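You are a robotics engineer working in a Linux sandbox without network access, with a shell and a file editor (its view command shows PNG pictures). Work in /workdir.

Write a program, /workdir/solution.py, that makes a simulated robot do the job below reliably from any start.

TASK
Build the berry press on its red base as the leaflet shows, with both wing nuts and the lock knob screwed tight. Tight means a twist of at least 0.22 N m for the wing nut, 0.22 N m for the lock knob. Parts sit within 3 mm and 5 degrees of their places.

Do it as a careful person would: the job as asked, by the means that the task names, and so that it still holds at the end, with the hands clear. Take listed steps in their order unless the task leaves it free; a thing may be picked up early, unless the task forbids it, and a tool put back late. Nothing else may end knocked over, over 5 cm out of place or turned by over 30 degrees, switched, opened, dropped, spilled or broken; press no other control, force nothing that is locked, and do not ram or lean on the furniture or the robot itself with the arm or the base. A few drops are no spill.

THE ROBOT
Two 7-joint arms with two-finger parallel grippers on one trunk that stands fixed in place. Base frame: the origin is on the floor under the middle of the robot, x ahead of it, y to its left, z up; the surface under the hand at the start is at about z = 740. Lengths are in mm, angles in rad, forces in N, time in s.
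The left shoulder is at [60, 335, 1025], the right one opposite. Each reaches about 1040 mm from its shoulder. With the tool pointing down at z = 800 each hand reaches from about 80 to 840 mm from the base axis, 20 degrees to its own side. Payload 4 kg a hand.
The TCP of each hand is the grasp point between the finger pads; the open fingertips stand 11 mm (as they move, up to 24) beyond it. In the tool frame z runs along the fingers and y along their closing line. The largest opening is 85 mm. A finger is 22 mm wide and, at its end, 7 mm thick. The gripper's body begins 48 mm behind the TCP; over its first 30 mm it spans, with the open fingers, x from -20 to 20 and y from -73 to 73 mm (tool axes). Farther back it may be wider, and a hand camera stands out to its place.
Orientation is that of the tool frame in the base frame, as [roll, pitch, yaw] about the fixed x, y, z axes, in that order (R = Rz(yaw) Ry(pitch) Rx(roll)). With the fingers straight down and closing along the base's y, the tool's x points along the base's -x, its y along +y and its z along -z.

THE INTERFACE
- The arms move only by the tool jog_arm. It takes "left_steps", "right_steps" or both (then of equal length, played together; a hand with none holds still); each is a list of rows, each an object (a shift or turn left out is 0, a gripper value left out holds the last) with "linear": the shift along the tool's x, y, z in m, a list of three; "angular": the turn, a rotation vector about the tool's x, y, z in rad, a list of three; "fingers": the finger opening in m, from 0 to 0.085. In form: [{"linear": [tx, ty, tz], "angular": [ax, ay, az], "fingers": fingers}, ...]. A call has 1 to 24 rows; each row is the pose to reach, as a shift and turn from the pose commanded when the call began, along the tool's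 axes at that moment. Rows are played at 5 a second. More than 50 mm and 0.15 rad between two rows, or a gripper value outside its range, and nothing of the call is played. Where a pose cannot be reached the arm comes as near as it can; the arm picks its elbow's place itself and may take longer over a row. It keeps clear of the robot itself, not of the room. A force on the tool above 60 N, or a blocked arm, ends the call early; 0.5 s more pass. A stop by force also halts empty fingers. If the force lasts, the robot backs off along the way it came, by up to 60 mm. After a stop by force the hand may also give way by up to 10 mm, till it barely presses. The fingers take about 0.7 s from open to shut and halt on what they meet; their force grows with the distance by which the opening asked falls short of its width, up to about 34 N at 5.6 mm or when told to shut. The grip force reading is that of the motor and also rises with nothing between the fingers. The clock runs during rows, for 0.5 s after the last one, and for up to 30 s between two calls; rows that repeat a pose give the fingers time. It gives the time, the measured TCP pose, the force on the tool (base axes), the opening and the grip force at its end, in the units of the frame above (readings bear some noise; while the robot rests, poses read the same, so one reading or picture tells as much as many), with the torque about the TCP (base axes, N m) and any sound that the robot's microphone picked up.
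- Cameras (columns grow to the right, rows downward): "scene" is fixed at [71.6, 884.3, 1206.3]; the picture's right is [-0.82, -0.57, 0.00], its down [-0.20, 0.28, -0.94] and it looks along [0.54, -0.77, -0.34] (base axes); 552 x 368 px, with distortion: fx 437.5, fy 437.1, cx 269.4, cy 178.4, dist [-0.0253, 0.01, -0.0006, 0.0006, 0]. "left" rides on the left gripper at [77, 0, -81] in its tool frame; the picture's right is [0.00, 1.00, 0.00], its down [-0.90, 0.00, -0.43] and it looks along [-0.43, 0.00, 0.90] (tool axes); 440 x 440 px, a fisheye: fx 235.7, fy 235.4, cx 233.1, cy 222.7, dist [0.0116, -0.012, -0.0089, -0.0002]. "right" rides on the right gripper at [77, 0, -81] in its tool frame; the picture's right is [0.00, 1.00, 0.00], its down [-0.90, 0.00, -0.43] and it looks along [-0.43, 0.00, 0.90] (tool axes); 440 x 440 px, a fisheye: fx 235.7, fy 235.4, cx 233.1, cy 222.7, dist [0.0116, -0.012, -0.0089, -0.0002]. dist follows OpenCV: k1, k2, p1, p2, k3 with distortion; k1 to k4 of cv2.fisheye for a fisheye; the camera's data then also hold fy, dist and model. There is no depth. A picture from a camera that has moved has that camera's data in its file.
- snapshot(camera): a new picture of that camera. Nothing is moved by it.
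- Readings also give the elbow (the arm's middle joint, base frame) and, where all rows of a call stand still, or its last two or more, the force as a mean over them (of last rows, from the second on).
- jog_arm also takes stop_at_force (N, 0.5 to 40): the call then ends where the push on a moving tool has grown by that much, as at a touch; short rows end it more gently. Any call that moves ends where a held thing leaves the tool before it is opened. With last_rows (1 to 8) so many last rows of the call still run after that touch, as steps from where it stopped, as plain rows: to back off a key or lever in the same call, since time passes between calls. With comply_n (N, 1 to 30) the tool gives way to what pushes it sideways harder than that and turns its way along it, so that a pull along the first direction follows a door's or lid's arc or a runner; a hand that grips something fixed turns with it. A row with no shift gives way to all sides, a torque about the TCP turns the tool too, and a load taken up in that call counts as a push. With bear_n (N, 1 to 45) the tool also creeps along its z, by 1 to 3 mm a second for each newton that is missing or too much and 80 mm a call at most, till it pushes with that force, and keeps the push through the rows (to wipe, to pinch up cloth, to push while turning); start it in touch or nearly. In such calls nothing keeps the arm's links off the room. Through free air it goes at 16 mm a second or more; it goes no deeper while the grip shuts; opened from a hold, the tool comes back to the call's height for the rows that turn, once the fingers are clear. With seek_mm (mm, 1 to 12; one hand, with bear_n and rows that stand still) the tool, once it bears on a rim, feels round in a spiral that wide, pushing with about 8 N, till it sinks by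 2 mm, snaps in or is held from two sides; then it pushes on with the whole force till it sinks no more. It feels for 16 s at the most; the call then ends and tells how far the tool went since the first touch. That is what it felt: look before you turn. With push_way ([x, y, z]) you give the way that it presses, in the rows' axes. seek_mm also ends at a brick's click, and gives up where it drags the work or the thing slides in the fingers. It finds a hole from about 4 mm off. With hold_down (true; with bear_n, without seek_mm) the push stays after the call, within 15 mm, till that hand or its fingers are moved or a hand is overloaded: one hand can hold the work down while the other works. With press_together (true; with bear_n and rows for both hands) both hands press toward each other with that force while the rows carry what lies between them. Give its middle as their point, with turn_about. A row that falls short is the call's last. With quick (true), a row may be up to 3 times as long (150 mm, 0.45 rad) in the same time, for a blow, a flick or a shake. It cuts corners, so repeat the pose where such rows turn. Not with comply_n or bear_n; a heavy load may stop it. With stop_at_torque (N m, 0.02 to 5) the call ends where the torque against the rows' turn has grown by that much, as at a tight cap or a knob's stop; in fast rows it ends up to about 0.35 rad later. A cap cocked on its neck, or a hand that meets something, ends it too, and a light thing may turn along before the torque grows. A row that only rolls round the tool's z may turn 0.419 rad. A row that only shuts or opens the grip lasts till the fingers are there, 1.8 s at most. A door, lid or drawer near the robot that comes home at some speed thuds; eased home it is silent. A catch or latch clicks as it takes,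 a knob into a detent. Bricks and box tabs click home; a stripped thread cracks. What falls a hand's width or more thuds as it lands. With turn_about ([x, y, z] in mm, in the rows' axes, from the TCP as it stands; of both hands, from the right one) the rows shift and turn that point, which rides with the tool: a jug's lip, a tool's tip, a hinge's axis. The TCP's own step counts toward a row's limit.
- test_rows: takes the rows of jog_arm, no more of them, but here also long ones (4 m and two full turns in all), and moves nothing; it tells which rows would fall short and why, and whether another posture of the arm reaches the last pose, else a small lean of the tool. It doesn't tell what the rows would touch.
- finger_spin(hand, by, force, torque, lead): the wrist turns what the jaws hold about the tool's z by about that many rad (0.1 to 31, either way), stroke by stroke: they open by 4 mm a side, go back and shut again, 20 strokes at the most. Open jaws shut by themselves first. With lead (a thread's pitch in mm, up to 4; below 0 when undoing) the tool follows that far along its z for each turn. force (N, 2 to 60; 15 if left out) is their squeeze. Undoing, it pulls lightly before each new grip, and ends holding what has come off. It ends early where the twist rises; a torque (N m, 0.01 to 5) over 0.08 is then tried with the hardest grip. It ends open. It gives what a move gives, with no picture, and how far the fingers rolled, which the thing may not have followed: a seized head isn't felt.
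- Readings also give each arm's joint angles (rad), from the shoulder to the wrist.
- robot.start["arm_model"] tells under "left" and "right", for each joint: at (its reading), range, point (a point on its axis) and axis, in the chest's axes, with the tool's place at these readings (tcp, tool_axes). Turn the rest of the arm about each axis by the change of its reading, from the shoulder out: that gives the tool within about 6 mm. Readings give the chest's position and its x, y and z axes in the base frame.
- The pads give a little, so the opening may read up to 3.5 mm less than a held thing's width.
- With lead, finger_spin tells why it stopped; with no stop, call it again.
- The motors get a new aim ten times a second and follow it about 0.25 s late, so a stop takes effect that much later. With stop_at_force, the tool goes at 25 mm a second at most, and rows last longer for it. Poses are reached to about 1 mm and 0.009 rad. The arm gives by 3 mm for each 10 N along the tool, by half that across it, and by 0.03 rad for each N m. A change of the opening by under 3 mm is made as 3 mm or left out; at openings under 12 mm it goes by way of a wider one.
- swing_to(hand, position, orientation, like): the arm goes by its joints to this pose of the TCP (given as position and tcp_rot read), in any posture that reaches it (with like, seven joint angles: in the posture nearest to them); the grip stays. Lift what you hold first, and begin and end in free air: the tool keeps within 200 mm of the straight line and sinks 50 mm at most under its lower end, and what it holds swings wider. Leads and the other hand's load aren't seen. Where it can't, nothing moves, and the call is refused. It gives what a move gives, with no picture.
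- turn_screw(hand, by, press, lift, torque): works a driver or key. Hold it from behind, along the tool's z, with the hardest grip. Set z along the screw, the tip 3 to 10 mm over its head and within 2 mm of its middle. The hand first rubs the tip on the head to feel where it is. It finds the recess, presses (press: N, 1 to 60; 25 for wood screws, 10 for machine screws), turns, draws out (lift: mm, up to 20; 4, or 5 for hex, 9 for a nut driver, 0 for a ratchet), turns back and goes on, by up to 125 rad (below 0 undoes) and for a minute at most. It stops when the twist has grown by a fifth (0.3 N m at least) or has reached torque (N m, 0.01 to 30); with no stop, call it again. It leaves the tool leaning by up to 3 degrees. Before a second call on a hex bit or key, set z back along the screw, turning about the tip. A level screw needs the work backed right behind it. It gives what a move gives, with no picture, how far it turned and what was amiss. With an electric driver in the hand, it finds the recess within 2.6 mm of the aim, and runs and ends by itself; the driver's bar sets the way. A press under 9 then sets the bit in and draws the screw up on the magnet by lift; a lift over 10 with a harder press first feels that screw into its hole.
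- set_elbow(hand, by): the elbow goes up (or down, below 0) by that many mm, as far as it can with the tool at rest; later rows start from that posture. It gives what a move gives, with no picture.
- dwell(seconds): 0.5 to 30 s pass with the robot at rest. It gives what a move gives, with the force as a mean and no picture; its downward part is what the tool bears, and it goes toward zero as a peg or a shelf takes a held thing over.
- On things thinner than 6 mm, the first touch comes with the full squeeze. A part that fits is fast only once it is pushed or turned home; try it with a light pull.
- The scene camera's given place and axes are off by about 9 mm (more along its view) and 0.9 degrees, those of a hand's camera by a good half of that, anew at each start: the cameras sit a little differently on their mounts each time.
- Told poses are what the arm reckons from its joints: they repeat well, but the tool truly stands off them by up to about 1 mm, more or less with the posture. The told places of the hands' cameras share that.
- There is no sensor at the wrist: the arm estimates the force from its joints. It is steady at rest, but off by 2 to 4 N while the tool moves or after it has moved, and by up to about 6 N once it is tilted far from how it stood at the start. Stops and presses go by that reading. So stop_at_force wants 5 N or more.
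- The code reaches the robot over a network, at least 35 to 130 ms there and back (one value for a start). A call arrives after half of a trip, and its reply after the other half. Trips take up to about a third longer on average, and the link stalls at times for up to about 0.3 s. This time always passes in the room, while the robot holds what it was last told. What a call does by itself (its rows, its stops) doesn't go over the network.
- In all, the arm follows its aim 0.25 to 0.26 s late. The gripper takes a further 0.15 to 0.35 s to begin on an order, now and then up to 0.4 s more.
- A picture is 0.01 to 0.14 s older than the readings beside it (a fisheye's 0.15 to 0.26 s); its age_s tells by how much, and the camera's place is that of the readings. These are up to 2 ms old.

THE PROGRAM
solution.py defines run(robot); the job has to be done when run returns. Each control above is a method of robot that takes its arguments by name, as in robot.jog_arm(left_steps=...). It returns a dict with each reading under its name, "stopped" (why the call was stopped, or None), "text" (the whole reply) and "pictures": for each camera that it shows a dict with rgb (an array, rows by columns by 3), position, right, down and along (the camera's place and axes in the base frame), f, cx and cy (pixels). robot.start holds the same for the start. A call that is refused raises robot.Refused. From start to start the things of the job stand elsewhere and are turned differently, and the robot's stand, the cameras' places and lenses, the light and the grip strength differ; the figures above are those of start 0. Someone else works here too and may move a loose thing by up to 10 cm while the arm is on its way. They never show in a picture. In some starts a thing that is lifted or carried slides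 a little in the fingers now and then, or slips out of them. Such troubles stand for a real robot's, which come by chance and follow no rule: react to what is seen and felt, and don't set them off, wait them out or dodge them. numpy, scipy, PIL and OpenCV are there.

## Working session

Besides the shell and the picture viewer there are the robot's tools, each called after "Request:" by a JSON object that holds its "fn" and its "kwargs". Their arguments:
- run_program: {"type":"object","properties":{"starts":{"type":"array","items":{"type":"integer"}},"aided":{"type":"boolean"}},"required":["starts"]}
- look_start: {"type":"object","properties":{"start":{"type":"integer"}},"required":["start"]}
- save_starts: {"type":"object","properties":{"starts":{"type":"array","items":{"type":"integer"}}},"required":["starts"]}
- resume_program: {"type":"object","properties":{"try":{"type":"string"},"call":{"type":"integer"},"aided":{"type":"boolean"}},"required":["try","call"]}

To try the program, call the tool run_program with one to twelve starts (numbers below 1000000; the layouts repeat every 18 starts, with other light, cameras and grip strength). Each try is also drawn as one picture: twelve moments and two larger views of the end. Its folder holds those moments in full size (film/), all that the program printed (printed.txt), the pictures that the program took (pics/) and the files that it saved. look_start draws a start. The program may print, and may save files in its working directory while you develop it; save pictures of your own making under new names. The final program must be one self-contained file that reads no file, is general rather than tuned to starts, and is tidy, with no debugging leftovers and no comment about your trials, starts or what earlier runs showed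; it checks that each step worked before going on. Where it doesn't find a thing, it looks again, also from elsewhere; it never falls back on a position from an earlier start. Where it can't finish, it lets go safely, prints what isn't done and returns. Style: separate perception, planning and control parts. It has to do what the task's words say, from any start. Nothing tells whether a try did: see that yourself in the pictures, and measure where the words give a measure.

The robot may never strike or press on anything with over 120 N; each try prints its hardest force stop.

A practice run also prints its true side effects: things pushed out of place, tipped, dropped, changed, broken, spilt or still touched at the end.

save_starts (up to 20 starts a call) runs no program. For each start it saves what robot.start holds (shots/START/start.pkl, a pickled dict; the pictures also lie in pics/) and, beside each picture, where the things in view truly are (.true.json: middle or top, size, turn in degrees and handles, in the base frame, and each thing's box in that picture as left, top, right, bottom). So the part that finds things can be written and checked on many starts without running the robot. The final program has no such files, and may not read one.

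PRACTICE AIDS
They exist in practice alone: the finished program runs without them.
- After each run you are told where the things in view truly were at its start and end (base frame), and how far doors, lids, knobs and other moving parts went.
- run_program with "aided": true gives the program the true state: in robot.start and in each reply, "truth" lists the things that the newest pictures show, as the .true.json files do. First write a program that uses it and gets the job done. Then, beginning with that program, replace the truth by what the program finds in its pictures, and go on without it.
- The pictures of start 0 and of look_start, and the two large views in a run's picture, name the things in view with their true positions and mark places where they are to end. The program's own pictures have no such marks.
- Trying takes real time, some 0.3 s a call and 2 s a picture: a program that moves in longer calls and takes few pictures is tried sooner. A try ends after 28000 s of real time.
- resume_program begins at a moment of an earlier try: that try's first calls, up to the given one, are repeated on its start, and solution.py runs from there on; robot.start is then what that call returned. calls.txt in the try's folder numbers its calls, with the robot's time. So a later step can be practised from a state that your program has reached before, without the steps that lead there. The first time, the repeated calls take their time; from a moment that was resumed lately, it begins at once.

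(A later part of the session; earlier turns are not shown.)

Request:
{"fn": "run_program", "kwargs": {"starts": [3052,3056,3058,3054,3055,3057,3059,3074,3076,3070,3046,3047], "aided": true}}

```text
start 3052: the program ran to its end; ended at 2284 s after 1486 calls; force stops 0; side effects: none; picture: runs/018_start3052/film.png
truly, at the start (base frame, mm): berry press base middle [429.0, -514.0, 849.0], turned -43.0 degrees; oak stave middle [880.0, -241.0, 797.0], turned 127.0 degrees; oak stave middle [774.0, -272.0, 751.0], turned -70.0 degrees; oak stave middle [680.0, -91.0, 746.0], turned -29.0 degrees; oak stave middle [798.0, -506.0, 746.0], turned 103.0 degrees; oak stave middle [604.0, -348.0, 746.0], turned -96.0 degrees; oak stave middle [466.0, -332.0, 746.0], turned -29.0 degrees; oak stave middle [646.0, -563.0, 746.0], turned 93.0 degrees; oak stave middle [907.0, -383.0, 746.0], turned -127.0 degrees; basket hoop middle [577.0, -253.0, 751.0], turned 57.0 degrees; sieve sleeve middle [365.0, -716.0, 802.0], turned -157.0 degrees; wooden plunger middle [383.0, -903.0, 804.0], turned -144.0 degrees; press crossbar middle [125.0, -777.0, 755.0], turned -153.0 degrees; press handle middle [562.0, -673.0, 749.0], turned -171.0 degrees; wing nut middle [465.0, -810.0, 749.0], turned -63.0 degrees; wing nut middle [193.0, -893.0, 749.0], turned 169.0 degrees
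truly, at the end (base frame, mm): berry press base middle [429.0, -514.0, 849.0], turned -43.0 degrees; oak stave middle [478.0, -545.0, 837.0], turned 137.0 degrees; oak stave middle [380.0, -508.0, 837.0], turned -178.0 degrees; oak stave middle [438.0, -563.0, 837.0], turned -88.0 degrees; oak stave middle [475.0, -465.0, 837.0], turned -133.0 degrees; oak stave middle [494.0, -504.0, 837.0], turned 2.0 degrees; oak stave middle [398.0, -547.0, 837.0], turned 47.0 degrees; oak stave middle [435.0, -449.0, 837.0], turned -88.0 degrees; oak stave middle [395.0, -467.0, 837.0], turned -43.0 degrees; basket hoop middle [437.0, -505.0, 886.0], turned 133.0 degrees; sieve sleeve middle [437.0, -507.0, 842.0], turned -39.0 degrees; wooden plunger middle [437.0, -507.0, 844.0], turned -126.0 degrees; press crossbar middle [437.0, -506.0, 963.0], turned -43.0 degrees; press handle middle [437.0, -505.0, 993.0], turned 137.0 degrees; wing nut middle [359.0, -434.0, 958.0], turned -23.0 degrees; wing nut middle [514.0, -578.0, 958.0], turned 85.0 degrees
STUCK a lock knob could not be fitted
SLIP | grasp of stave failed | turns 6.2 | turns 6.2 | 2284s

start 3056: the program ran to its end; ended at 1880 s after 1058 calls; force stops 0; side effects: none; picture: runs/018_start3056/film.png
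truly, at the start (base frame, mm): berry press base middle [627.0, -90.0, 849.0], turned -89.0 degrees; oak stave middle [464.0, 443.0, 746.0], turned -12.0 degrees; oak stave middle [586.0, 381.0, 746.0], turned -151.0 degrees; oak stave middle [718.0, 322.0, 746.0], turned -165.0 degrees; oak stave middle [473.0, -59.0, 746.0], turned 80.0 degrees; oak stave middle [816.0, 148.0, 746.0], turned 169.0 degrees; oak stave middle [556.0, 83.0, 746.0], turned 90.0 degrees; oak stave middle [840.0, 294.0, 746.0], turned -47.0 degrees; oak stave middle [671.0, 67.0, 746.0], turned 123.0 degrees; basket hoop middle [529.0, 199.0, 751.0], turned 172.0 degrees; sieve sleeve middle [713.0, -286.0, 802.0], turned -17.0 degrees; wooden plunger middle [782.0, -432.0, 804.0], turned 33.0 degrees; press crossbar middle [384.0, -271.0, 755.0], turned 93.0 degrees; press handle middle [663.0, -566.0, 749.0], turned 22.0 degrees; wing nut middle [786.0, -96.0, 749.0], turned -71.0 degrees; wing nut middle [659.0, -397.0, 749.0], turned -175.0 degrees
truly, at the end (base frame, mm): berry press base middle [627.0, -90.0, 849.0], turned -90.0 degrees; oak stave middle [582.0, -90.0, 837.0], turned 0.0 degrees; oak stave middle [598.0, -50.0, 837.0], turned -44.0 degrees; oak stave middle [598.0, -130.0, 837.0], turned -135.0 degrees; oak stave middle [639.0, -147.0, 837.0], turned 90.0 degrees; oak stave middle [638.0, -33.0, 837.0], turned 91.0 degrees; basket hoop middle [639.0, -89.0, 886.0], turned 141.0 degrees; sieve sleeve middle [638.0, -90.0, 842.0], turned 47.0 degrees; wooden plunger middle [639.0, -90.0, 844.0], turned 76.0 degrees; press crossbar middle [639.0, -90.0, 963.0], turned -90.0 degrees; press handle middle [638.0, -90.0, 993.0], turned 91.0 degrees; wing nut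 middle [638.0, 16.0, 958.0], turned 81.0 degrees; wing nut middle [639.0, -196.0, 958.0], turned 130.0 degrees; lock knob middle [639.0, -90.0, 1017.0], turned -53.0 degrees
grasp of stave failed | turns 6.2 | grasp of wing nut failed | turns 6.2 | turns 6.6 | 1880s

start 3058: the program ran to its end; ended at 1855 s after 1084 calls; force stops 0; side effects: none; picture: runs/018_start3058/film.png
truly, at the start (base frame, mm): berry press base middle [482.0, 465.0, 849.0], turned -104.0 degrees; oak stave middle [550.0, 803.0, 746.0], turned -166.0 degrees; oak stave middle [465.0, 924.0, 746.0], turned -24.0 degrees; oak stave middle [547.0, 644.0, 746.0], turned 96.0 degrees; oak stave middle [324.0, 933.0, 746.0], turned 99.0 degrees; oak stave middle [207.0, 831.0, 746.0], turned 143.0 degrees; oak stave middle [223.0, 517.0, 746.0], turned -173.0 degrees; oak stave middle [312.0, 609.0, 746.0], turned -103.0 degrees; oak stave middle [610.0, 661.0, 746.0], turned 146.0 degrees; basket hoop middle [110.0, 730.0, 751.0], turned 136.0 degrees; sieve sleeve middle [741.0, 384.0, 802.0], turned -30.0 degrees; wooden plunger middle [949.0, 391.0, 804.0], turned -65.0 degrees; press crossbar middle [654.0, 196.0, 792.0], turned 142.0 degrees; press handle middle [694.0, 286.0, 749.0], turned -61.0 degrees; wing nut middle [865.0, 129.0, 749.0], turned 147.0 degrees; wing nut middle [815.0, 218.0, 749.0], turned 64.0 degrees
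truly, at the end (base frame, mm): berry press base middle [482.0, 465.0, 849.0], turned -104.0 degrees; oak stave middle [507.0, 518.0, 837.0], turned -104.0 degrees; oak stave middle [542.0, 492.0, 837.0], turned 31.0 degrees; oak stave middle [464.0, 511.0, 837.0], turned -59.0 degrees; oak stave middle [523.0, 414.0, 837.0], turned 121.0 degrees; oak stave middle [480.0, 407.0, 837.0], turned 76.0 degrees; oak stave middle [549.0, 449.0, 837.0], turned -14.0 degrees; oak stave middle [438.0, 476.0, 837.0], turned -14.0 degrees; oak stave middle [445.0, 433.0, 837.0], turned -149.0 degrees; basket hoop middle [494.0, 463.0, 886.0], turned 77.0 degrees; sieve sleeve middle [493.0, 463.0, 842.0], turned -22.0 degrees; wooden plunger middle [493.0, 464.0, 844.0], turned -151.0 degrees; press crossbar middle [493.0, 464.0, 963.0], turned 76.0 degrees; press handle middle [494.0, 463.0, 993.0], turned -104.0 degrees; wing nut middle [468.0, 360.0, 958.0], turned -169.0 degrees; wing nut middle [519.0, 565.0, 958.0], turned 26.0 degrees
grasp of sleeve failed | turns 6.2 | turns 6.2 | turns 7.2 | 1855s

start 3054: the program ran to its end; ended at 3687 s after 1675 calls; force stops 0; side effects: none; picture: runs/018_start3054/film.png
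truly, at the start (base frame, mm): berry press base middle [705.0, 143.0, 849.0], turned 178.0 degrees; oak stave middle [526.0, 615.0, 746.0], turned 11.0 degrees; oak stave middle [491.0, 237.0, 746.0], turned 77.0 degrees; oak stave middle [638.0, 535.0, 746.0], turned -21.0 degrees; oak stave middle [672.0, 496.0, 752.0], turned -82.0 degrees; oak stave middle [849.0, 502.0, 746.0], turned 113.0 degrees; oak stave middle [712.0, 212.0, 746.0], turned 24.0 degrees; oak stave middle [780.0, 483.0, 751.0], turned -136.0 degrees; oak stave middle [819.0, 377.0, 751.0], turned 180.0 degrees; basket hoop middle [500.0, 375.0, 751.0], turned -85.0 degrees; sieve sleeve middle [496.0, 89.0, 802.0], turned 124.0 degrees; wooden plunger middle [765.0, -68.0, 804.0], turned -156.0 degrees; press crossbar middle [524.0, -295.0, 789.0], turned -95.0 degrees; press handle middle [594.0, -64.0, 749.0], turned -88.0 degrees; wing nut middle [587.0, -352.0, 749.0], turned 34.0 degrees; wing nut middle [517.0, -43.0, 749.0], turned 65.0 degrees
truly, at the end (base frame, mm): berry press base middle [705.0, 143.0, 849.0], turned 178.0 degrees; oak stave middle [746.0, 170.0, 837.0], turned 43.0 degrees; oak stave middle [666.0, 173.0, 837.0], turned -47.0 degrees; oak stave middle [647.0, 133.0, 837.0], turned 178.0 degrees; oak stave middle [662.0, 93.0, 837.0], turned 43.0 degrees; oak stave middle [743.0, 89.0, 837.0], turned 133.0 degrees; oak stave middle [681.0, 158.0, 746.0], turned -105.0 degrees; oak stave middle [707.0, 188.0, 837.0], turned -92.0 degrees; oak stave middle [702.0, 74.0, 837.0], turned -92.0 degrees; basket hoop middle [500.0, 375.0, 751.0], turned -85.0 degrees; sieve sleeve middle [496.0, 89.0, 802.0], turned 124.0 degrees; wooden plunger middle [765.0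, -68.0, 804.0], turned -156.0 degrees; press crossbar middle [524.0, -295.0, 789.0], turned -95.0 degrees; press handle middle [594.0, -64.0, 749.0], turned -88.0 degrees; wing nut middle [587.0, -352.0, 749.0], turned 34.0 degrees; wing nut middle [517.0, -43.0, 749.0], turned 65.0 degrees
STUCK dev time cap
grasp of stave failed | stave is not where it was | stave is not where it was | halted on way (it found no way the | 3687s

start 3055: the program ran to its end; ended at 1708 s after 1007 calls; force stops 0; side effects: none; picture: runs/018_start3055/film.png
truly, at the start (base frame, mm): berry press base middle [613.0, -30.0, 849.0], turned -90.0 degrees; oak stave middle [483.0, 439.0, 746.0], turned -105.0 degrees; oak stave middle [752.0, 14.0, 746.0], turned -157.0 degrees; oak stave middle [688.0, 132.0, 746.0], turned 177.0 degrees; oak stave middle [806.0, 124.0, 746.0], turned -58.0 degrees; oak stave middle [501.0, 391.0, 746.0], turned -176.0 degrees; oak stave middle [664.0, 456.0, 746.0], turned -140.0 degrees; oak stave middle [441.0, 318.0, 746.0], turned -12.0 degrees; oak stave middle [414.0, 237.0, 746.0], turned -153.0 degrees; basket hoop middle [533.0, 188.0, 751.0], turned -93.0 degrees; sieve sleeve middle [700.0, -302.0, 802.0], turned -142.0 degrees; wooden plunger middle [768.0, -458.0, 804.0], turned -84.0 degrees; press crossbar middle [442.0, -103.0, 789.0], turned -97.0 degrees; press handle middle [767.0, -138.0, 749.0], turned 83.0 degrees; wing nut middle [610.0, -477.0, 749.0], turned -161.0 degrees; wing nut middle [542.0, -195.0, 749.0], turned -92.0 degrees
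truly, at the end (base frame, mm): berry press base middle [613.0, -30.0, 849.0], turned -90.0 degrees; oak stave middle [625.0, -87.0, 837.0], turned 90.0 degrees; oak stave middle [585.0, -70.0, 837.0], turned 45.0 degrees; oak stave middle [665.0, 10.0, 837.0], turned -135.0 degrees; oak stave middle [625.0, 26.0, 837.0], turned -90.0 degrees; oak stave middle [568.0, -30.0, 837.0], turned 0.0 degrees; oak stave middle [585.0, 10.0, 837.0], turned -45.0 degrees; basket hoop middle [625.0, -31.0, 886.0], turned -79.0 degrees; sieve sleeve middle [625.0, -30.0, 842.0], turned -94.0 degrees; wooden plunger middle [626.0, -31.0, 844.0], turned -35.0 degrees; press crossbar middle [625.0, -31.0, 963.0], turned 90.0 degrees; press handle middle [624.0, -31.0, 993.0], turned 90.0 degrees; wing nut middle [625.0, 76.0, 958.0], turned 57.0 degrees; wing nut middle [625.0, -136.0, 958.0], turned 38.0 degrees; lock knob middle [625.0, -31.0, 1017.0], turned -7.0 degrees; crossbar rest middle [475.0, -320.0, 753.0], turned -90.0 degrees
turns 6.2 | turns 6.2 | turns 6.6 | 1708s

start 3057: the program ran to its end; ended at 2314 s after 1274 calls; force stops 0; side effects: none; picture: runs/018_start3057/film.png
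truly, at the start (base frame, mm): berry press base middle [614.0, 20.0, 849.0], turned -90.0 degrees; oak stave middle [711.0, 462.0, 746.0], turned 139.0 degrees; oak stave middle [804.0, 191.0, 746.0], turned -74.0 degrees; oak stave middle [556.0, 41.0, 746.0], turned -15.0 degrees; oak stave middle [647.0, 165.0, 746.0], turned 113.0 degrees; oak stave middle [496.0, 378.0, 746.0], turned 14.0 degrees; oak stave middle [603.0, 420.0, 746.0], turned 30.0 degrees; oak stave middle [419.0, 138.0, 746.0], turned 172.0 degrees; oak stave middle [729.0, 182.0, 797.0], turned -163.0 degrees; basket hoop middle [520.0, 270.0, 751.0], turned -90.0 degrees; sieve sleeve middle [893.0, -284.0, 802.0], turned -77.0 degrees; wooden plunger middle [703.0, -441.0, 804.0], turned 69.0 degrees; press crossbar middle [495.0, -387.0, 794.0], turned -76.0 degrees; press handle middle [714.0, -206.0, 749.0], turned 127.0 degrees; wing nut middle [777.0, 68.0, 749.0], turned 49.0 degrees; wing nut middle [627.0, -315.0, 749.0], turned -54.0 degrees
truly, at the end (base frame, mm): berry press base middle [614.0, 20.0, 849.0], turned -90.0 degrees; oak stave middle [666.0, -20.0, 837.0], turned -45.0 degrees; oak stave middle [585.0, 60.0, 837.0], turned -45.0 degrees; oak stave middle [682.0, 20.0, 837.0], turned 0.0 degrees; oak stave middle [585.0, -20.0, 837.0], turned 45.0 degrees; oak stave middle [625.0, -37.0, 837.0], turned 90.0 degrees; oak stave middle [625.0, 77.0, 837.0], turned -90.0 degrees; oak stave middle [568.0, 19.0, 837.0], turned 0.0 degrees; oak stave middle [665.0, 60.0, 837.0], turned -135.0 degrees; basket hoop middle [625.0, 20.0, 886.0], turned 76.0 degrees; sieve sleeve middle [624.0, 20.0, 842.0], turned -74.0 degrees; wooden plunger middle [625.0, 20.0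, 844.0], turned 115.0 degrees; press crossbar middle [626.0, 20.0, 963.0], turned 90.0 degrees; press handle middle [626.0, 20.0, 993.0], turned -90.0 degrees; wing nut middle [625.0, -86.0, 958.0], turned -166.0 degrees; wing nut middle [625.0, 126.0, 958.0], turned 91.0 degrees
turns 6.2 | wing nut is not where it was | grasp of wing nut failed | turns 6.2 | turns 6.9 | 2314s

start 3059: the program ran to its end; ended at 2008 s after 1130 calls; force stops 0; side effects: none; picture: runs/018_start3059/film.png
truly, at the start (base frame, mm): berry press base middle [528.0, -10.0, 849.0], turned -88.0 degrees; oak stave middle [809.0, 150.0, 746.0], turned 69.0 degrees; oak stave middle [699.0, 14.0, 746.0], turned -74.0 degrees; oak stave middle [500.0, 437.0, 746.0], turned 107.0 degrees; oak stave middle [848.0, 373.0, 746.0], turned 80.0 degrees; oak stave middle [689.0, 18.0, 758.0], turned -82.0 degrees; oak stave middle [676.0, 137.0, 746.0], turned -145.0 degrees; oak stave middle [567.0, 337.0, 746.0], turned -110.0 degrees; oak stave middle [648.0, 372.0, 753.0], turned -94.0 degrees; basket hoop middle [501.0, 213.0, 751.0], turned -95.0 degrees; sieve sleeve middle [755.0, -197.0, 802.0], turned 30.0 degrees; wooden plunger middle [775.0, -469.0, 804.0], turned 22.0 degrees; press crossbar middle [521.0, -314.0, 789.0], turned 13.0 degrees; press handle middle [799.0, 4.0, 749.0], turned -100.0 degrees; wing nut middle [750.0, -372.0, 749.0], turned 99.0 degrees; wing nut middle [542.0, -551.0, 749.0], turned 90.0 degrees
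truly, at the end (base frame, mm): berry press base middle [528.0, -10.0, 849.0], turned -88.0 degrees; oak stave middle [498.0, 29.0, 837.0], turned -43.0 degrees; oak stave middle [581.0, -49.0, 837.0], turned 137.0 degrees; oak stave middle [483.0, -12.0, 837.0], turned 2.0 degrees; oak stave middle [500.0, -51.0, 837.0], turned 47.0 degrees; oak stave middle [596.0, -8.0, 837.0], turned 2.0 degrees; oak stave middle [541.0, -67.0, 837.0], turned 92.0 degrees; oak stave middle [578.0, 32.0, 837.0], turned -133.0 degrees; oak stave middle [537.0, 47.0, 837.0], turned -87.0 degrees; basket hoop middle [538.0, -11.0, 886.0], turned 12.0 degrees; sieve sleeve middle [539.0, -10.0, 842.0], turned 11.0 degrees; wooden plunger middle [540.0, -9.0, 844.0], turned 60.0 degrees; press crossbar middle [540.0, -10.0, 963.0], turned 92.0 degrees; press handle middle [539.0, -10.0, 993.0], turned -88.0 degrees; wing nut middle [543.0, -116.0, 958.0], turned 76.0 degrees; wing nut middle [535.0, 96.0, 958.0], turned 86.0 degrees
grasp of sleeve failed | turns 6.3 | turns 6.2 | turns 6.9 | 2008s

start 3074: the program ran to its end; ended at 1834 s after 1069 calls; force stops 0; side effects: none; picture: runs/018_start3074/film.png
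truly, at the start (base frame, mm): berry press base middle [627.0, -90.0, 849.0], turned -89.0 degrees; oak stave middle [464.0, 443.0, 746.0], turned -12.0 degrees; oak stave middle [586.0, 381.0, 746.0], turned -151.0 degrees; oak stave middle [718.0, 322.0, 746.0], turned -165.0 degrees; oak stave middle [473.0, -59.0, 746.0], turned 80.0 degrees; oak stave middle [816.0, 148.0, 746.0], turned 169.0 degrees; oak stave middle [556.0, 83.0, 746.0], turned 90.0 degrees; oak stave middle [840.0, 294.0, 746.0], turned -47.0 degrees; oak stave middle [671.0, 67.0, 746.0], turned 123.0 degrees; basket hoop middle [529.0, 199.0, 751.0], turned 172.0 degrees; sieve sleeve middle [713.0, -286.0, 802.0], turned -17.0 degrees; wooden plunger middle [782.0, -432.0, 804.0], turned 33.0 degrees; press crossbar middle [384.0, -271.0, 755.0], turned 93.0 degrees; press handle middle [663.0, -566.0, 749.0], turned 22.0 degrees; wing nut middle [786.0, -96.0, 749.0], turned -71.0 degrees; wing nut middle [659.0, -397.0, 749.0], turned -175.0 degrees
truly, at the end (base frame, mm): berry press base middle [627.0, -90.0, 849.0], turned -89.0 degrees; oak stave middle [581.0, -90.0, 837.0], turned 1.0 degrees; oak stave middle [597.0, -49.0, 837.0], turned -44.0 degrees; oak stave middle [598.0, -130.0, 837.0], turned -134.0 degrees; oak stave middle [639.0, -147.0, 837.0], turned 91.0 degrees; oak stave middle [679.0, -49.0, 837.0], turned -134.0 degrees; oak stave middle [638.0, -32.0, 837.0], turned 91.0 degrees; basket hoop middle [638.0, -90.0, 886.0], turned 143.0 degrees; sieve sleeve middle [638.0, -89.0, 842.0], turned -30.0 degrees; wooden plunger middle [639.0, -89.0, 844.0], turned 69.0 degrees; press crossbar middle [638.0, -90.0, 963.0], turned -89.0 degrees; press handle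 middle [637.0, -91.0, 993.0], turned 91.0 degrees; wing nut middle [637.0, 17.0, 958.0], turned 62.0 degrees; wing nut middle [639.0, -195.0, 958.0], turned 141.0 degrees; lock knob middle [638.0, -90.0, 1017.0], turned 56.0 degrees
grasp of crossbar failed | turns 6.1 | turns 6.2 | SLIP | turns 6.6 | 1834s

start 3076: the program ran to its end; ended at 1914 s after 1157 calls; force stops 0; side effects: none; picture: runs/018_start3076/film.png
truly, at the start (base frame, mm): berry press base middle [482.0, 465.0, 849.0], turned -104.0 degrees; oak stave middle [550.0, 803.0, 746.0], turned -166.0 degrees; oak stave middle [465.0, 924.0, 746.0], turned -24.0 degrees; oak stave middle [547.0, 643.0, 746.0], turned 96.0 degrees; oak stave middle [324.0, 933.0, 746.0], turned 99.0 degrees; oak stave middle [207.0, 831.0, 746.0], turned 143.0 degrees; oak stave middle [223.0, 517.0, 746.0], turned -173.0 degrees; oak stave middle [312.0, 609.0, 746.0], turned -103.0 degrees; oak stave middle [610.0, 661.0, 746.0], turned 146.0 degrees; basket hoop middle [111.0, 730.0, 751.0], turned 136.0 degrees; sieve sleeve middle [741.0, 384.0, 802.0], turned -30.0 degrees; wooden plunger middle [949.0, 391.0, 804.0], turned -65.0 degrees; press crossbar middle [654.0, 196.0, 792.0], turned 142.0 degrees; press handle middle [694.0, 286.0, 749.0], turned -61.0 degrees; wing nut middle [865.0, 129.0, 749.0], turned 147.0 degrees; wing nut middle [815.0, 217.0, 749.0], turned 64.0 degrees
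truly, at the end (base frame, mm): berry press base middle [482.0, 465.0, 849.0], turned -104.0 degrees; oak stave middle [507.0, 518.0, 837.0], turned 76.0 degrees; oak stave middle [549.0, 449.0, 837.0], turned -14.0 degrees; oak stave middle [464.0, 511.0, 837.0], turned -59.0 degrees; oak stave middle [480.0, 407.0, 837.0], turned 76.0 degrees; oak stave middle [445.0, 433.0, 837.0], turned -149.0 degrees; oak stave middle [542.0, 492.0, 837.0], turned 31.0 degrees; oak stave middle [438.0, 476.0, 837.0], turned -14.0 degrees; oak stave middle [523.0, 414.0, 837.0], turned -59.0 degrees; basket hoop middle [493.0, 462.0, 886.0], turned 167.0 degrees; sieve sleeve middle [493.0, 463.0, 842.0], turned 84.0 degrees; wooden plunger middle [491.0, 462.0, 844.0], turned 43.0 degrees; press crossbar middle [494.0, 463.0, 963.0], turned 76.0 degrees; press handle middle [494.0, 464.0, 993.0], turned 76.0 degrees; wing nut middle [468.0, 360.0, 958.0], turned -125.0 degrees; wing nut middle [519.0, 565.0, 958.0], turned -179.0 degrees
wing nut needs another grasp | grasp of wing nut failed | turns 6.2 | grasp of wing nut failed | grasp of wing nut failed | turns 6.2 | turns 6.6 | 1914s

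start 3070: the program ran to its end; ended at 1704 s after 1008 calls; force stops 0; side effects: none; picture: runs/018_start3070/film.png
truly, at the start (base frame, mm): berry press base middle [429.0, -514.0, 849.0], turned -43.0 degrees; oak stave middle [880.0, -241.0, 797.0], turned 127.0 degrees; oak stave middle [774.0, -272.0, 751.0], turned -70.0 degrees; oak stave middle [680.0, -91.0, 746.0], turned -29.0 degrees; oak stave middle [798.0, -506.0, 746.0], turned 103.0 degrees; oak stave middle [604.0, -348.0, 746.0], turned -96.0 degrees; oak stave middle [466.0, -332.0, 746.0], turned -29.0 degrees; oak stave middle [646.0, -563.0, 746.0], turned 93.0 degrees; oak stave middle [907.0, -383.0, 746.0], turned -127.0 degrees; basket hoop middle [577.0, -253.0, 751.0], turned 57.0 degrees; sieve sleeve middle [365.0, -716.0, 802.0], turned -157.0 degrees; wooden plunger middle [383.0, -903.0, 804.0], turned -144.0 degrees; press crossbar middle [125.0, -777.0, 755.0], turned -153.0 degrees; press handle middle [562.0, -673.0, 749.0], turned -171.0 degrees; wing nut middle [465.0, -810.0, 749.0], turned -63.0 degrees; wing nut middle [193.0, -893.0, 749.0], turned 169.0 degrees
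truly, at the end (base frame, mm): berry press base middle [429.0, -514.0, 849.0], turned -43.0 degrees; oak stave middle [478.0, -545.0, 837.0], turned 137.0 degrees; oak stave middle [493.0, -504.0, 837.0], turned 2.0 degrees; oak stave middle [439.0, -563.0, 837.0], turned 92.0 degrees; oak stave middle [476.0, -465.0, 837.0], turned -134.0 degrees; oak stave middle [380.0, -508.0, 837.0], turned -178.0 degrees; oak stave middle [398.0, -548.0, 837.0], turned 47.0 degrees; oak stave middle [435.0, -449.0, 837.0], turned -88.0 degrees; oak stave middle [395.0, -467.0, 837.0], turned -43.0 degrees; basket hoop middle [436.0, -507.0, 886.0], turned 119.0 degrees; sieve sleeve middle [437.0, -507.0, 842.0], turned -126.0 degrees; wooden plunger middle [438.0, -506.0, 844.0], turned -38.0 degrees; press crossbar middle [437.0, -506.0, 963.0], turned -43.0 degrees; press handle middle [437.0, -506.0, 993.0], turned 137.0 degrees; wing nut middle [514.0, -578.0, 958.0], turned 86.0 degrees; wing nut middle [359.0, -434.0, 958.0], turned -19.0 degrees
turns 6.2 | turns 6.2 | turns 6.6 | 1704s

start 3046: the program ran to its end; ended at 1901 s after 1032 calls; force stops 0; side effects: none; picture: runs/018_start3046/film.png
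truly, at the start (base frame, mm): berry press base middle [659.0, -105.0, 849.0], turned -95.0 degrees; oak stave middle [656.0, 321.0, 746.0], turned 141.0 degrees; oak stave middle [439.0, 24.0, 746.0], turned -56.0 degrees; oak stave middle [488.0, 403.0, 746.0], turned -138.0 degrees; oak stave middle [755.0, 41.0, 746.0], turned -72.0 degrees; oak stave middle [584.0, 389.0, 746.0], turned -10.0 degrees; oak stave middle [832.0, 199.0, 746.0], turned 82.0 degrees; oak stave middle [771.0, 361.0, 746.0], turned -108.0 degrees; oak stave middle [696.0, 76.0, 746.0], turned 97.0 degrees; basket hoop middle [502.0, 182.0, 751.0], turned -89.0 degrees; sieve sleeve middle [643.0, -334.0, 802.0], turned 100.0 degrees; wooden plunger middle [557.0, -485.0, 804.0], turned -84.0 degrees; press crossbar middle [449.0, -269.0, 792.0], turned -80.0 degrees; press handle middle [554.0, -586.0, 749.0], turned -169.0 degrees; wing nut middle [546.0, -355.0, 749.0], turned -61.0 degrees; wing nut middle [781.0, -359.0, 749.0], turned -83.0 degrees
truly, at the end (base frame, mm): berry press base middle [659.0, -105.0, 849.0], turned -95.0 degrees; oak stave middle [634.0, -62.0, 837.0], turned -50.0 degrees; oak stave middle [665.0, -162.0, 837.0], turned 85.0 degrees; oak stave middle [614.0, -100.0, 837.0], turned -5.0 degrees; oak stave middle [727.0, -111.0, 837.0], turned -5.0 degrees; oak stave middle [627.0, -142.0, 837.0], turned 39.0 degrees; oak stave middle [714.0, -69.0, 837.0], turned 40.0 degrees; oak stave middle [707.0, -149.0, 837.0], turned -50.0 degrees; oak stave middle [676.0, -49.0, 837.0], turned -95.0 degrees; basket hoop middle [671.0, -105.0, 886.0], turned -93.0 degrees; sieve sleeve middle [671.0, -105.0, 842.0], turned 173.0 degrees; wooden plunger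 middle [672.0, -105.0, 844.0], turned -43.0 degrees; press crossbar middle [670.0, -106.0, 963.0], turned 85.0 degrees; press handle middle [670.0, -105.0, 993.0], turned 85.0 degrees; wing nut middle [661.0, -211.0, 958.0], turned 34.0 degrees; wing nut middle [680.0, 0.0, 958.0], turned 40.0 degrees
halted on way (None) | something is in way at hoop | turns 6.2 | turns 6.2 | turns 6.6 | 1900s

start 3047: the program ran to its end; ended at 1447 s after 952 calls; force stops 0; side effects: none; picture: runs/018_start3047/film.png
truly, at the start (base frame, mm): berry press base middle [574.0, -16.0, 849.0], turned 177.0 degrees; oak stave middle [699.0, 173.0, 746.0], turned 40.0 degrees; oak stave middle [744.0, 42.0, 746.0], turned 18.0 degrees; oak stave middle [632.0, 448.0, 746.0], turned -83.0 degrees; oak stave middle [876.0, 248.0, 746.0], turned 27.0 degrees; oak stave middle [583.0, 330.0, 760.0], turned 36.0 degrees; oak stave middle [723.0, 117.0, 746.0], turned -119.0 degrees; oak stave middle [618.0, 182.0, 746.0], turned 83.0 degrees; oak stave middle [746.0, -102.0, 746.0], turned 146.0 degrees; basket hoop middle [497.0, 269.0, 751.0], turned 171.0 degrees; sieve sleeve middle [762.0, -242.0, 802.0], turned 116.0 degrees; wooden plunger middle [666.0, -468.0, 804.0], turned -99.0 degrees; press crossbar middle [449.0, -275.0, 799.0], turned -82.0 degrees; press handle middle [631.0, -214.0, 749.0], turned -108.0 degrees; wing nut middle [655.0, -336.0, 749.0], turned 16.0 degrees; wing nut middle [536.0, -332.0, 749.0], turned 149.0 degrees
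truly, at the end (base frame, mm): 
STUCK a stave could not be fitted
something is in way at stave | stave did not come up | SLIP | SLIP | stave is not where it was | SLIP | 1447s
```

```bash
cd /workdir; cat dev/lg.sh dev/cl.sh; cat dev/lk.py; grep -n "" runs/018_start3052/log.txt | tail -n 75 | cut -c1-220
```

```text
#!/bin/bash
# lg.sh run from to : compact log
awk -v a=${2:-0} -v b=${3:-99999} '{n=substr($1,2)+0; if(n>=a&&n<=b) print}' /workdir/runs/$1/log.txt | sed -E 's/ +/ /g; s/\[ /[/g; s/ \]/]/g; s/^\[([0-9]+) [0-9]+s\]/\1/; s/support/su/; s/shown/sh/; s/est-true/e-t/; s/\.( |\])/\1/g' | cut -c1-170
#!/bin/bash
awk -v a=${2:-0} -v b=${3:-99999} '{n=$1+0; if(n>=a&&n<=b) print}' /workdir/runs/$1/calls.log | sed -E "s/ +/ /g; s/\[ /[/g; s/ \]/]/g; s/jog_arm //; s/'//g; s/stop_at_//; s/\.( |\])/\1/g" | grep -v snapshot | cut -c1-${4:-170}
from data import *
import sol
from sol import *
KINDS={k.name:k for k in [*STOCK,LEAFLET,TABLE]}
def looks(run):
    d=glob.glob(f'/workdir/runs/{run}')[0]; out=[]
    with open(d+'/looks.pkl','rb') as f:
        while True:
            try: L=pickle.load(f)
            except EOFError: break
            v=View.__new__(View); v.__dict__.update(L['view']); v.rgb=cv2.imdecode(v.rgb,1); v.margin=0.; L['view']=v
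            L['things']=[Thing(KINDS[t[0]],t[1]) for t in L['things']]; out.append(L)
    return out
def true_of(L,kind,near):
    c=[t for t in L['truth'] if NAMES.get(t['name'].split()[-1])==kind.name]
    return min(c,key=lambda t:norm(t['centre']-near)) if c else None
def sheet(ims,cols,name):
    while len(ims)%cols: ims.append(0*ims[0])
    cv2.imwrite('/workdir/view/'+name+'.png',np.vstack([np.hstack(ims[i:i+cols]) for i in range(0,len(ims),cols)]))
def label(im,s): cv2.putText(im,str(s),(4,16),0,.5,(0,255,255),1,cv2.LINE_AA); return im
def state(run,call=10**9):
    d=glob.glob(f'/workdir/runs/{run}')[0]
    n=max(k for k in (int(f.split('_')[-1][:-4]) for f in glob.glob(d+'/state_*.pkl')) if k<=call)
    st=pickle.load(open(f'{d}/state_{n}.pkl','rb')); st['T']=[]
    for nme,T,su,co,sh in st['things']:
        t=Thing(KINDS[nme],T); t.support,t.colour,t.shown=su,co,sh; st['T'].append(t)
    st['tab']=Thing(TABLE,st['table']); return st
def pics(run,a,b,st,width=85):
    """views of the pictures between two calls"""
    d=glob.glob(f'/workdir/runs/{run}')[0]; out=[]
    rows=[l.split() for l in open(d+'/calls.log') if ' snapshot ' in l]
    files=sorted((int(f.split('/')[-1].split('_')[0]),f) for f in glob.glob(d+'/pics/*.json') if 'true' not in f)
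    for r,(n,f) in zip(rows,[x for x in files if x[0]]):
        n=int(r[0])
        if a<=n<=b:
            p=json.load(open(f)); p['rgb']=cv2.imread(f[:-4]+'png')[...,::-1].copy(); side='left' in f.split('/')[-1]
            tool=told_pose(p)@inverse(CAMERA); v=View(p,tool@st['arms'][1-side][0],[(width,tool)]); v.gain=st['arms'][1-side][1]; v.balance(st['table']); v.n=n; out.append(v)
    return out
272:[1217 1965s]  in hand support 0.58 shown 0.94 moved [ 0.1 -0.   0. ] turn [-0. -0.  0.] est-true [ 0.2 -0.6  0.5] tilt 180/180 yaw -15/-168
273:[1219 1968s]  release at [ 524.6 -318.1  755. ] tool tilt 48 F [3.3 1.9 2.5]
274:[1225 1974s]  confirm moved 1.0 turn 0.0 no truth
275:[1225 1974s] FETCH lock knob at [ 523.9 -319.   753.7] right tilt 48 w 29 cost 9.5 direct False moves 2 [0. 0. 3.]
276:[1229 1981s]  confirm moved 0.5 turn 0.0 no truth
277:[1239 1992s]  in hand support 0.56 shown 0.94 moved [-0.1  0.8 -0.8] turn [ 0.  -0.6 -0. ] est-true [ 1.2 -0.7  0.8] tilt 179/180 yaw -15/-168
278:[1239 1992s] SET DOWN
279:[1243 1995s]  in hand support 0.57 shown 0.94 moved [-0.1  0.  -0.1] turn [-0.  -0.1  0. ] est-true [0.5 0.  0.8] tilt 180/179 yaw -15/-168
280:[1245 1998s]  release at [ 524.  -317.7  754.9] tool tilt 47 F [1.1 2.5 2.4]
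281:[1251 2004s]  confirm moved 0.6 turn 0.0 no truth
282:[1251 2004s] FETCH lock knob at [ 523.6 -317.5  753.7] right tilt 48 w 29 cost 9.6 direct False moves 2 [0. 0. 3.]
283:[1255 2012s]  confirm moved 0.5 turn 0.0 no truth
284:[1265 2022s]  in hand support 0.56 shown 0.94 moved [-0.5  0.7 -1. ] turn [-0.1 -0.8  0.1] est-true [1.3 0.2 0.8] tilt 179/180 yaw -15/-167
285:[1265 2022s] SET DOWN
286:[1269 2026s]  in hand support 0.56 shown 0.94 moved [ 0.   0.1 -0. ] turn [-0.  -0.1  0. ] est-true [0.9 0.1 1.1] tilt 180/179 yaw -15/-167
287:[1271 2029s]  release at [ 523.8 -318.   754.8] tool tilt 47 F [1.3 1.3 5.6]
288:[1277 2035s]  confirm moved 0.8 turn 0.0 no truth
289:[1277 2035s] FETCH lock knob at [ 523.3 -318.5  753.7] right tilt 48 w 29 cost 9.5 direct False moves 2 [0. 0. 3.]
290:[1281 2042s]  confirm moved 0.3 turn 0.0 no truth
291:[1291 2053s]  in hand support 0.54 shown 0.94 moved [-0.3  0.7 -1.3] turn [ 0.1 -0.8 -0.1] no truth
292:[1291 2053s] SET DOWN
293:[1295 2056s]  in hand support 0.56 shown 0.94 moved [ 0.1  0.1 -0.1] turn [-0.  -0.1  0. ] est-true [ 0.6 -0.8  0.2] tilt 180/179 yaw -15/-168
294:[1297 2059s]  release at [ 524.2 -318.3  754.6] tool tilt 47 F [1.3 2.3 1.4]
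295:[1303 2065s]  confirm moved 1.0 turn 0.0 no truth
296:[1303 2065s] FETCH lock knob at [ 523.6 -319.   753.7] right tilt 48 w 29 cost 9.5 direct False moves 2 [0. 0. 3.]
297:[1307 2073s]  confirm moved 0.4 turn 0.0 no truth
298:[1317 2084s]  in hand support 0.53 shown 0.94 moved [-0.5  0.6 -0.6] turn [ 0.1 -0.7 -0.1] no truth
299:[1317 2084s] SET DOWN
300:[1321 2087s]  in hand support 0.57 shown 0.94 moved [0.  0.  0.1] turn [-0. -0.  0.] est-true [ 0.7 -0.1  0.8] tilt 180/180 yaw -15/-167
301:[1323 2090s]  release at [ 523.9 -317.8  754.7] tool tilt 48 F [1.4 1.1 3. ]
302:[1329 2096s]  confirm moved 0.7 turn 0.0 no truth
303:[1329 2096s] FETCH lock knob at [ 523.6 -318.6  753.7] right tilt 48 w 29 cost 9.5 direct False moves 2 [0. 0. 3.]
304:[1333 2104s]  confirm moved 0.3 turn 0.0 no truth
305:[1343 2114s]  in hand support 0.56 shown 0.94 moved [-0.2  0.7 -0.8] turn [ 0.  -0.7 -0. ] no truth
306:[1343 2114s] SET DOWN
307:[1347 2118s]  in hand support 0.59 shown 0.94 moved [-0.  0.  0.] turn [-0. -0.  0.] est-true [ 1.2 -1.1  0.3] tilt 180/179 yaw -15/-167
308:[1349 2121s]  release at [ 524.6 -317.7  754.8] tool tilt 47 F [0.6 2.8 2.8]
309:[1355 2127s]  confirm moved 0.3 turn 0.0 no truth
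310:[1355 2127s] FETCH lock knob at [ 524.2 -318.   753.7] right tilt 48 w 29 cost 9.6 direct False moves 2 [0. 0. 3.]
311:[1359 2134s]  confirm moved 0.1 turn 0.0 no truth
312:[1369 2145s]  in hand support 0.58 shown 0.94 moved [-0.1  0.6 -0.8] turn [-0.1 -0.8  0.1] no truth
313:[1369 2145s] SET DOWN
314:[1373 2148s]  in hand support 0.57 shown 0.94 moved [-0.1  0.   0.1] turn [-0. -0.  0.] est-true [ 0.8 -0.4  0.2] tilt 180/179 yaw -15/-167
315:[1375 2151s]  release at [ 524.  -318.2  754.7] tool tilt 47 F [2.7 0.9 3.1]
316:[1381 2157s]  confirm moved 1.1 turn 0.0 no truth
317:[1381 2157s] FETCH lock knob at [ 523.5 -319.   753.8] right tilt 48 w 29 cost 9.5 direct False moves 2 [0. 0. 3.]
318:[1385 2164s]  confirm moved 0.2 turn 0.0 no truth
319:[1395 2176s]  in hand support 0.57 shown 0.94 moved [-0.7  0.8 -1. ] turn [ 0.1 -0.8 -0.1] no truth
320:[1395 2176s] SET DOWN
321:[1399 2179s]  in hand support 0.58 shown 0.94 moved [-0.1 -0.  -0. ] turn [ 0. -0. -0.] est-true [1.1 0.6 0.6] tilt 180/180 yaw -15/-167
322:[1401 2182s]  release at [ 524.3 -318.2  754.9] tool tilt 47 F [2.1 1.7 3.1]
323:[1407 2188s]  confirm moved 0.7 turn 0.0 no truth
324:[1407 2188s] FETCH lock knob at [ 524.  -318.7  753.7] right tilt 48 w 29 cost 9.5 direct False moves 2 [0. 0. 3.]
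325:[1411 2195s]  confirm moved 0.7 turn 0.0 no truth
326:[1421 2206s]  in hand support 0.57 shown 0.94 moved [-0.1  0.7 -1. ] turn [-0.1 -0.7  0.1] no truth
327:[1421 2206s] SET DOWN
328:[1425 2209s]  in hand support 0.56 shown 0.94 moved [ 0.  0. -0.] turn [-0.  -0.1  0. ] est-true [ 1.3 -0.5  1. ] tilt 180/179 yaw -15/-168
329:[1427 2212s]  release at [ 524.1 -317.4  754.8] tool tilt 47 F [1.5 1.9 2.1]
330:[1433 2218s]  confirm moved 0.2 turn 0.0 no truth
331:[1433 2218s] FETCH lock knob at [ 524.  -317.9  753.7] right tilt 48 w 29 cost 9.6 direct False moves 2 [0. 0. 3.]
332:[1437 2226s]  confirm moved 0.4 turn 0.0 no truth
333:[1447 2237s]  in hand support 0.58 shown 0.94 moved [-0.4  0.8 -1.2] turn [-0.1 -0.9  0.2] est-true [ 0.5 -0.2  0.8] tilt 179/180 yaw -15/-167
334:[1447 2237s] SET DOWN
335:[1451 2240s]  in hand support 0.56 shown 0.94 moved [ 0.1 -0.  -0.1] turn [-0.  -0.1  0. ] est-true [ 0.5 -0.4  0.9] tilt 180/179 yaw -15/-167
336:[1453 2243s]  release at [ 524.6 -317.9  754.8] tool tilt 47 F [3.1 3.2 2.4]
337:[1459 2249s]  confirm moved 0.3 turn 0.0 no truth
338:[1459 2249s] FETCH lock knob at [ 524.2 -318.1  753.7] right tilt 48 w 29 cost 9.6 direct False moves 2 [0. 0. 3.]
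339:[1463 2257s]  confirm moved 0.2 turn 0.0 no truth
340:[1473 2267s]  in hand support 0.56 shown 0.94 moved [ 0.7  0.7 -0.4] turn [ 0.2 -0.6 -0.2] no truth
341:[1473 2267s] SET DOWN
342:[1477 2271s]  in hand support 0.57 shown 0.94 moved [-0.2  0.1  0. ] turn [-0.  0.  0.] est-true [ 1.2 -0.4  0.7] tilt 180/180 yaw -15/-167
343:[1479 2274s]  release at [ 524.  -318.4  754.8] tool tilt 47 F [1. 3. 3.]
344:[1485 2280s]  confirm moved 1.1 turn 0.0 no truth
345:[1485 2280s] STUCK a lock knob could not be fitted
346:[1486 2284s] END cpu 306
```

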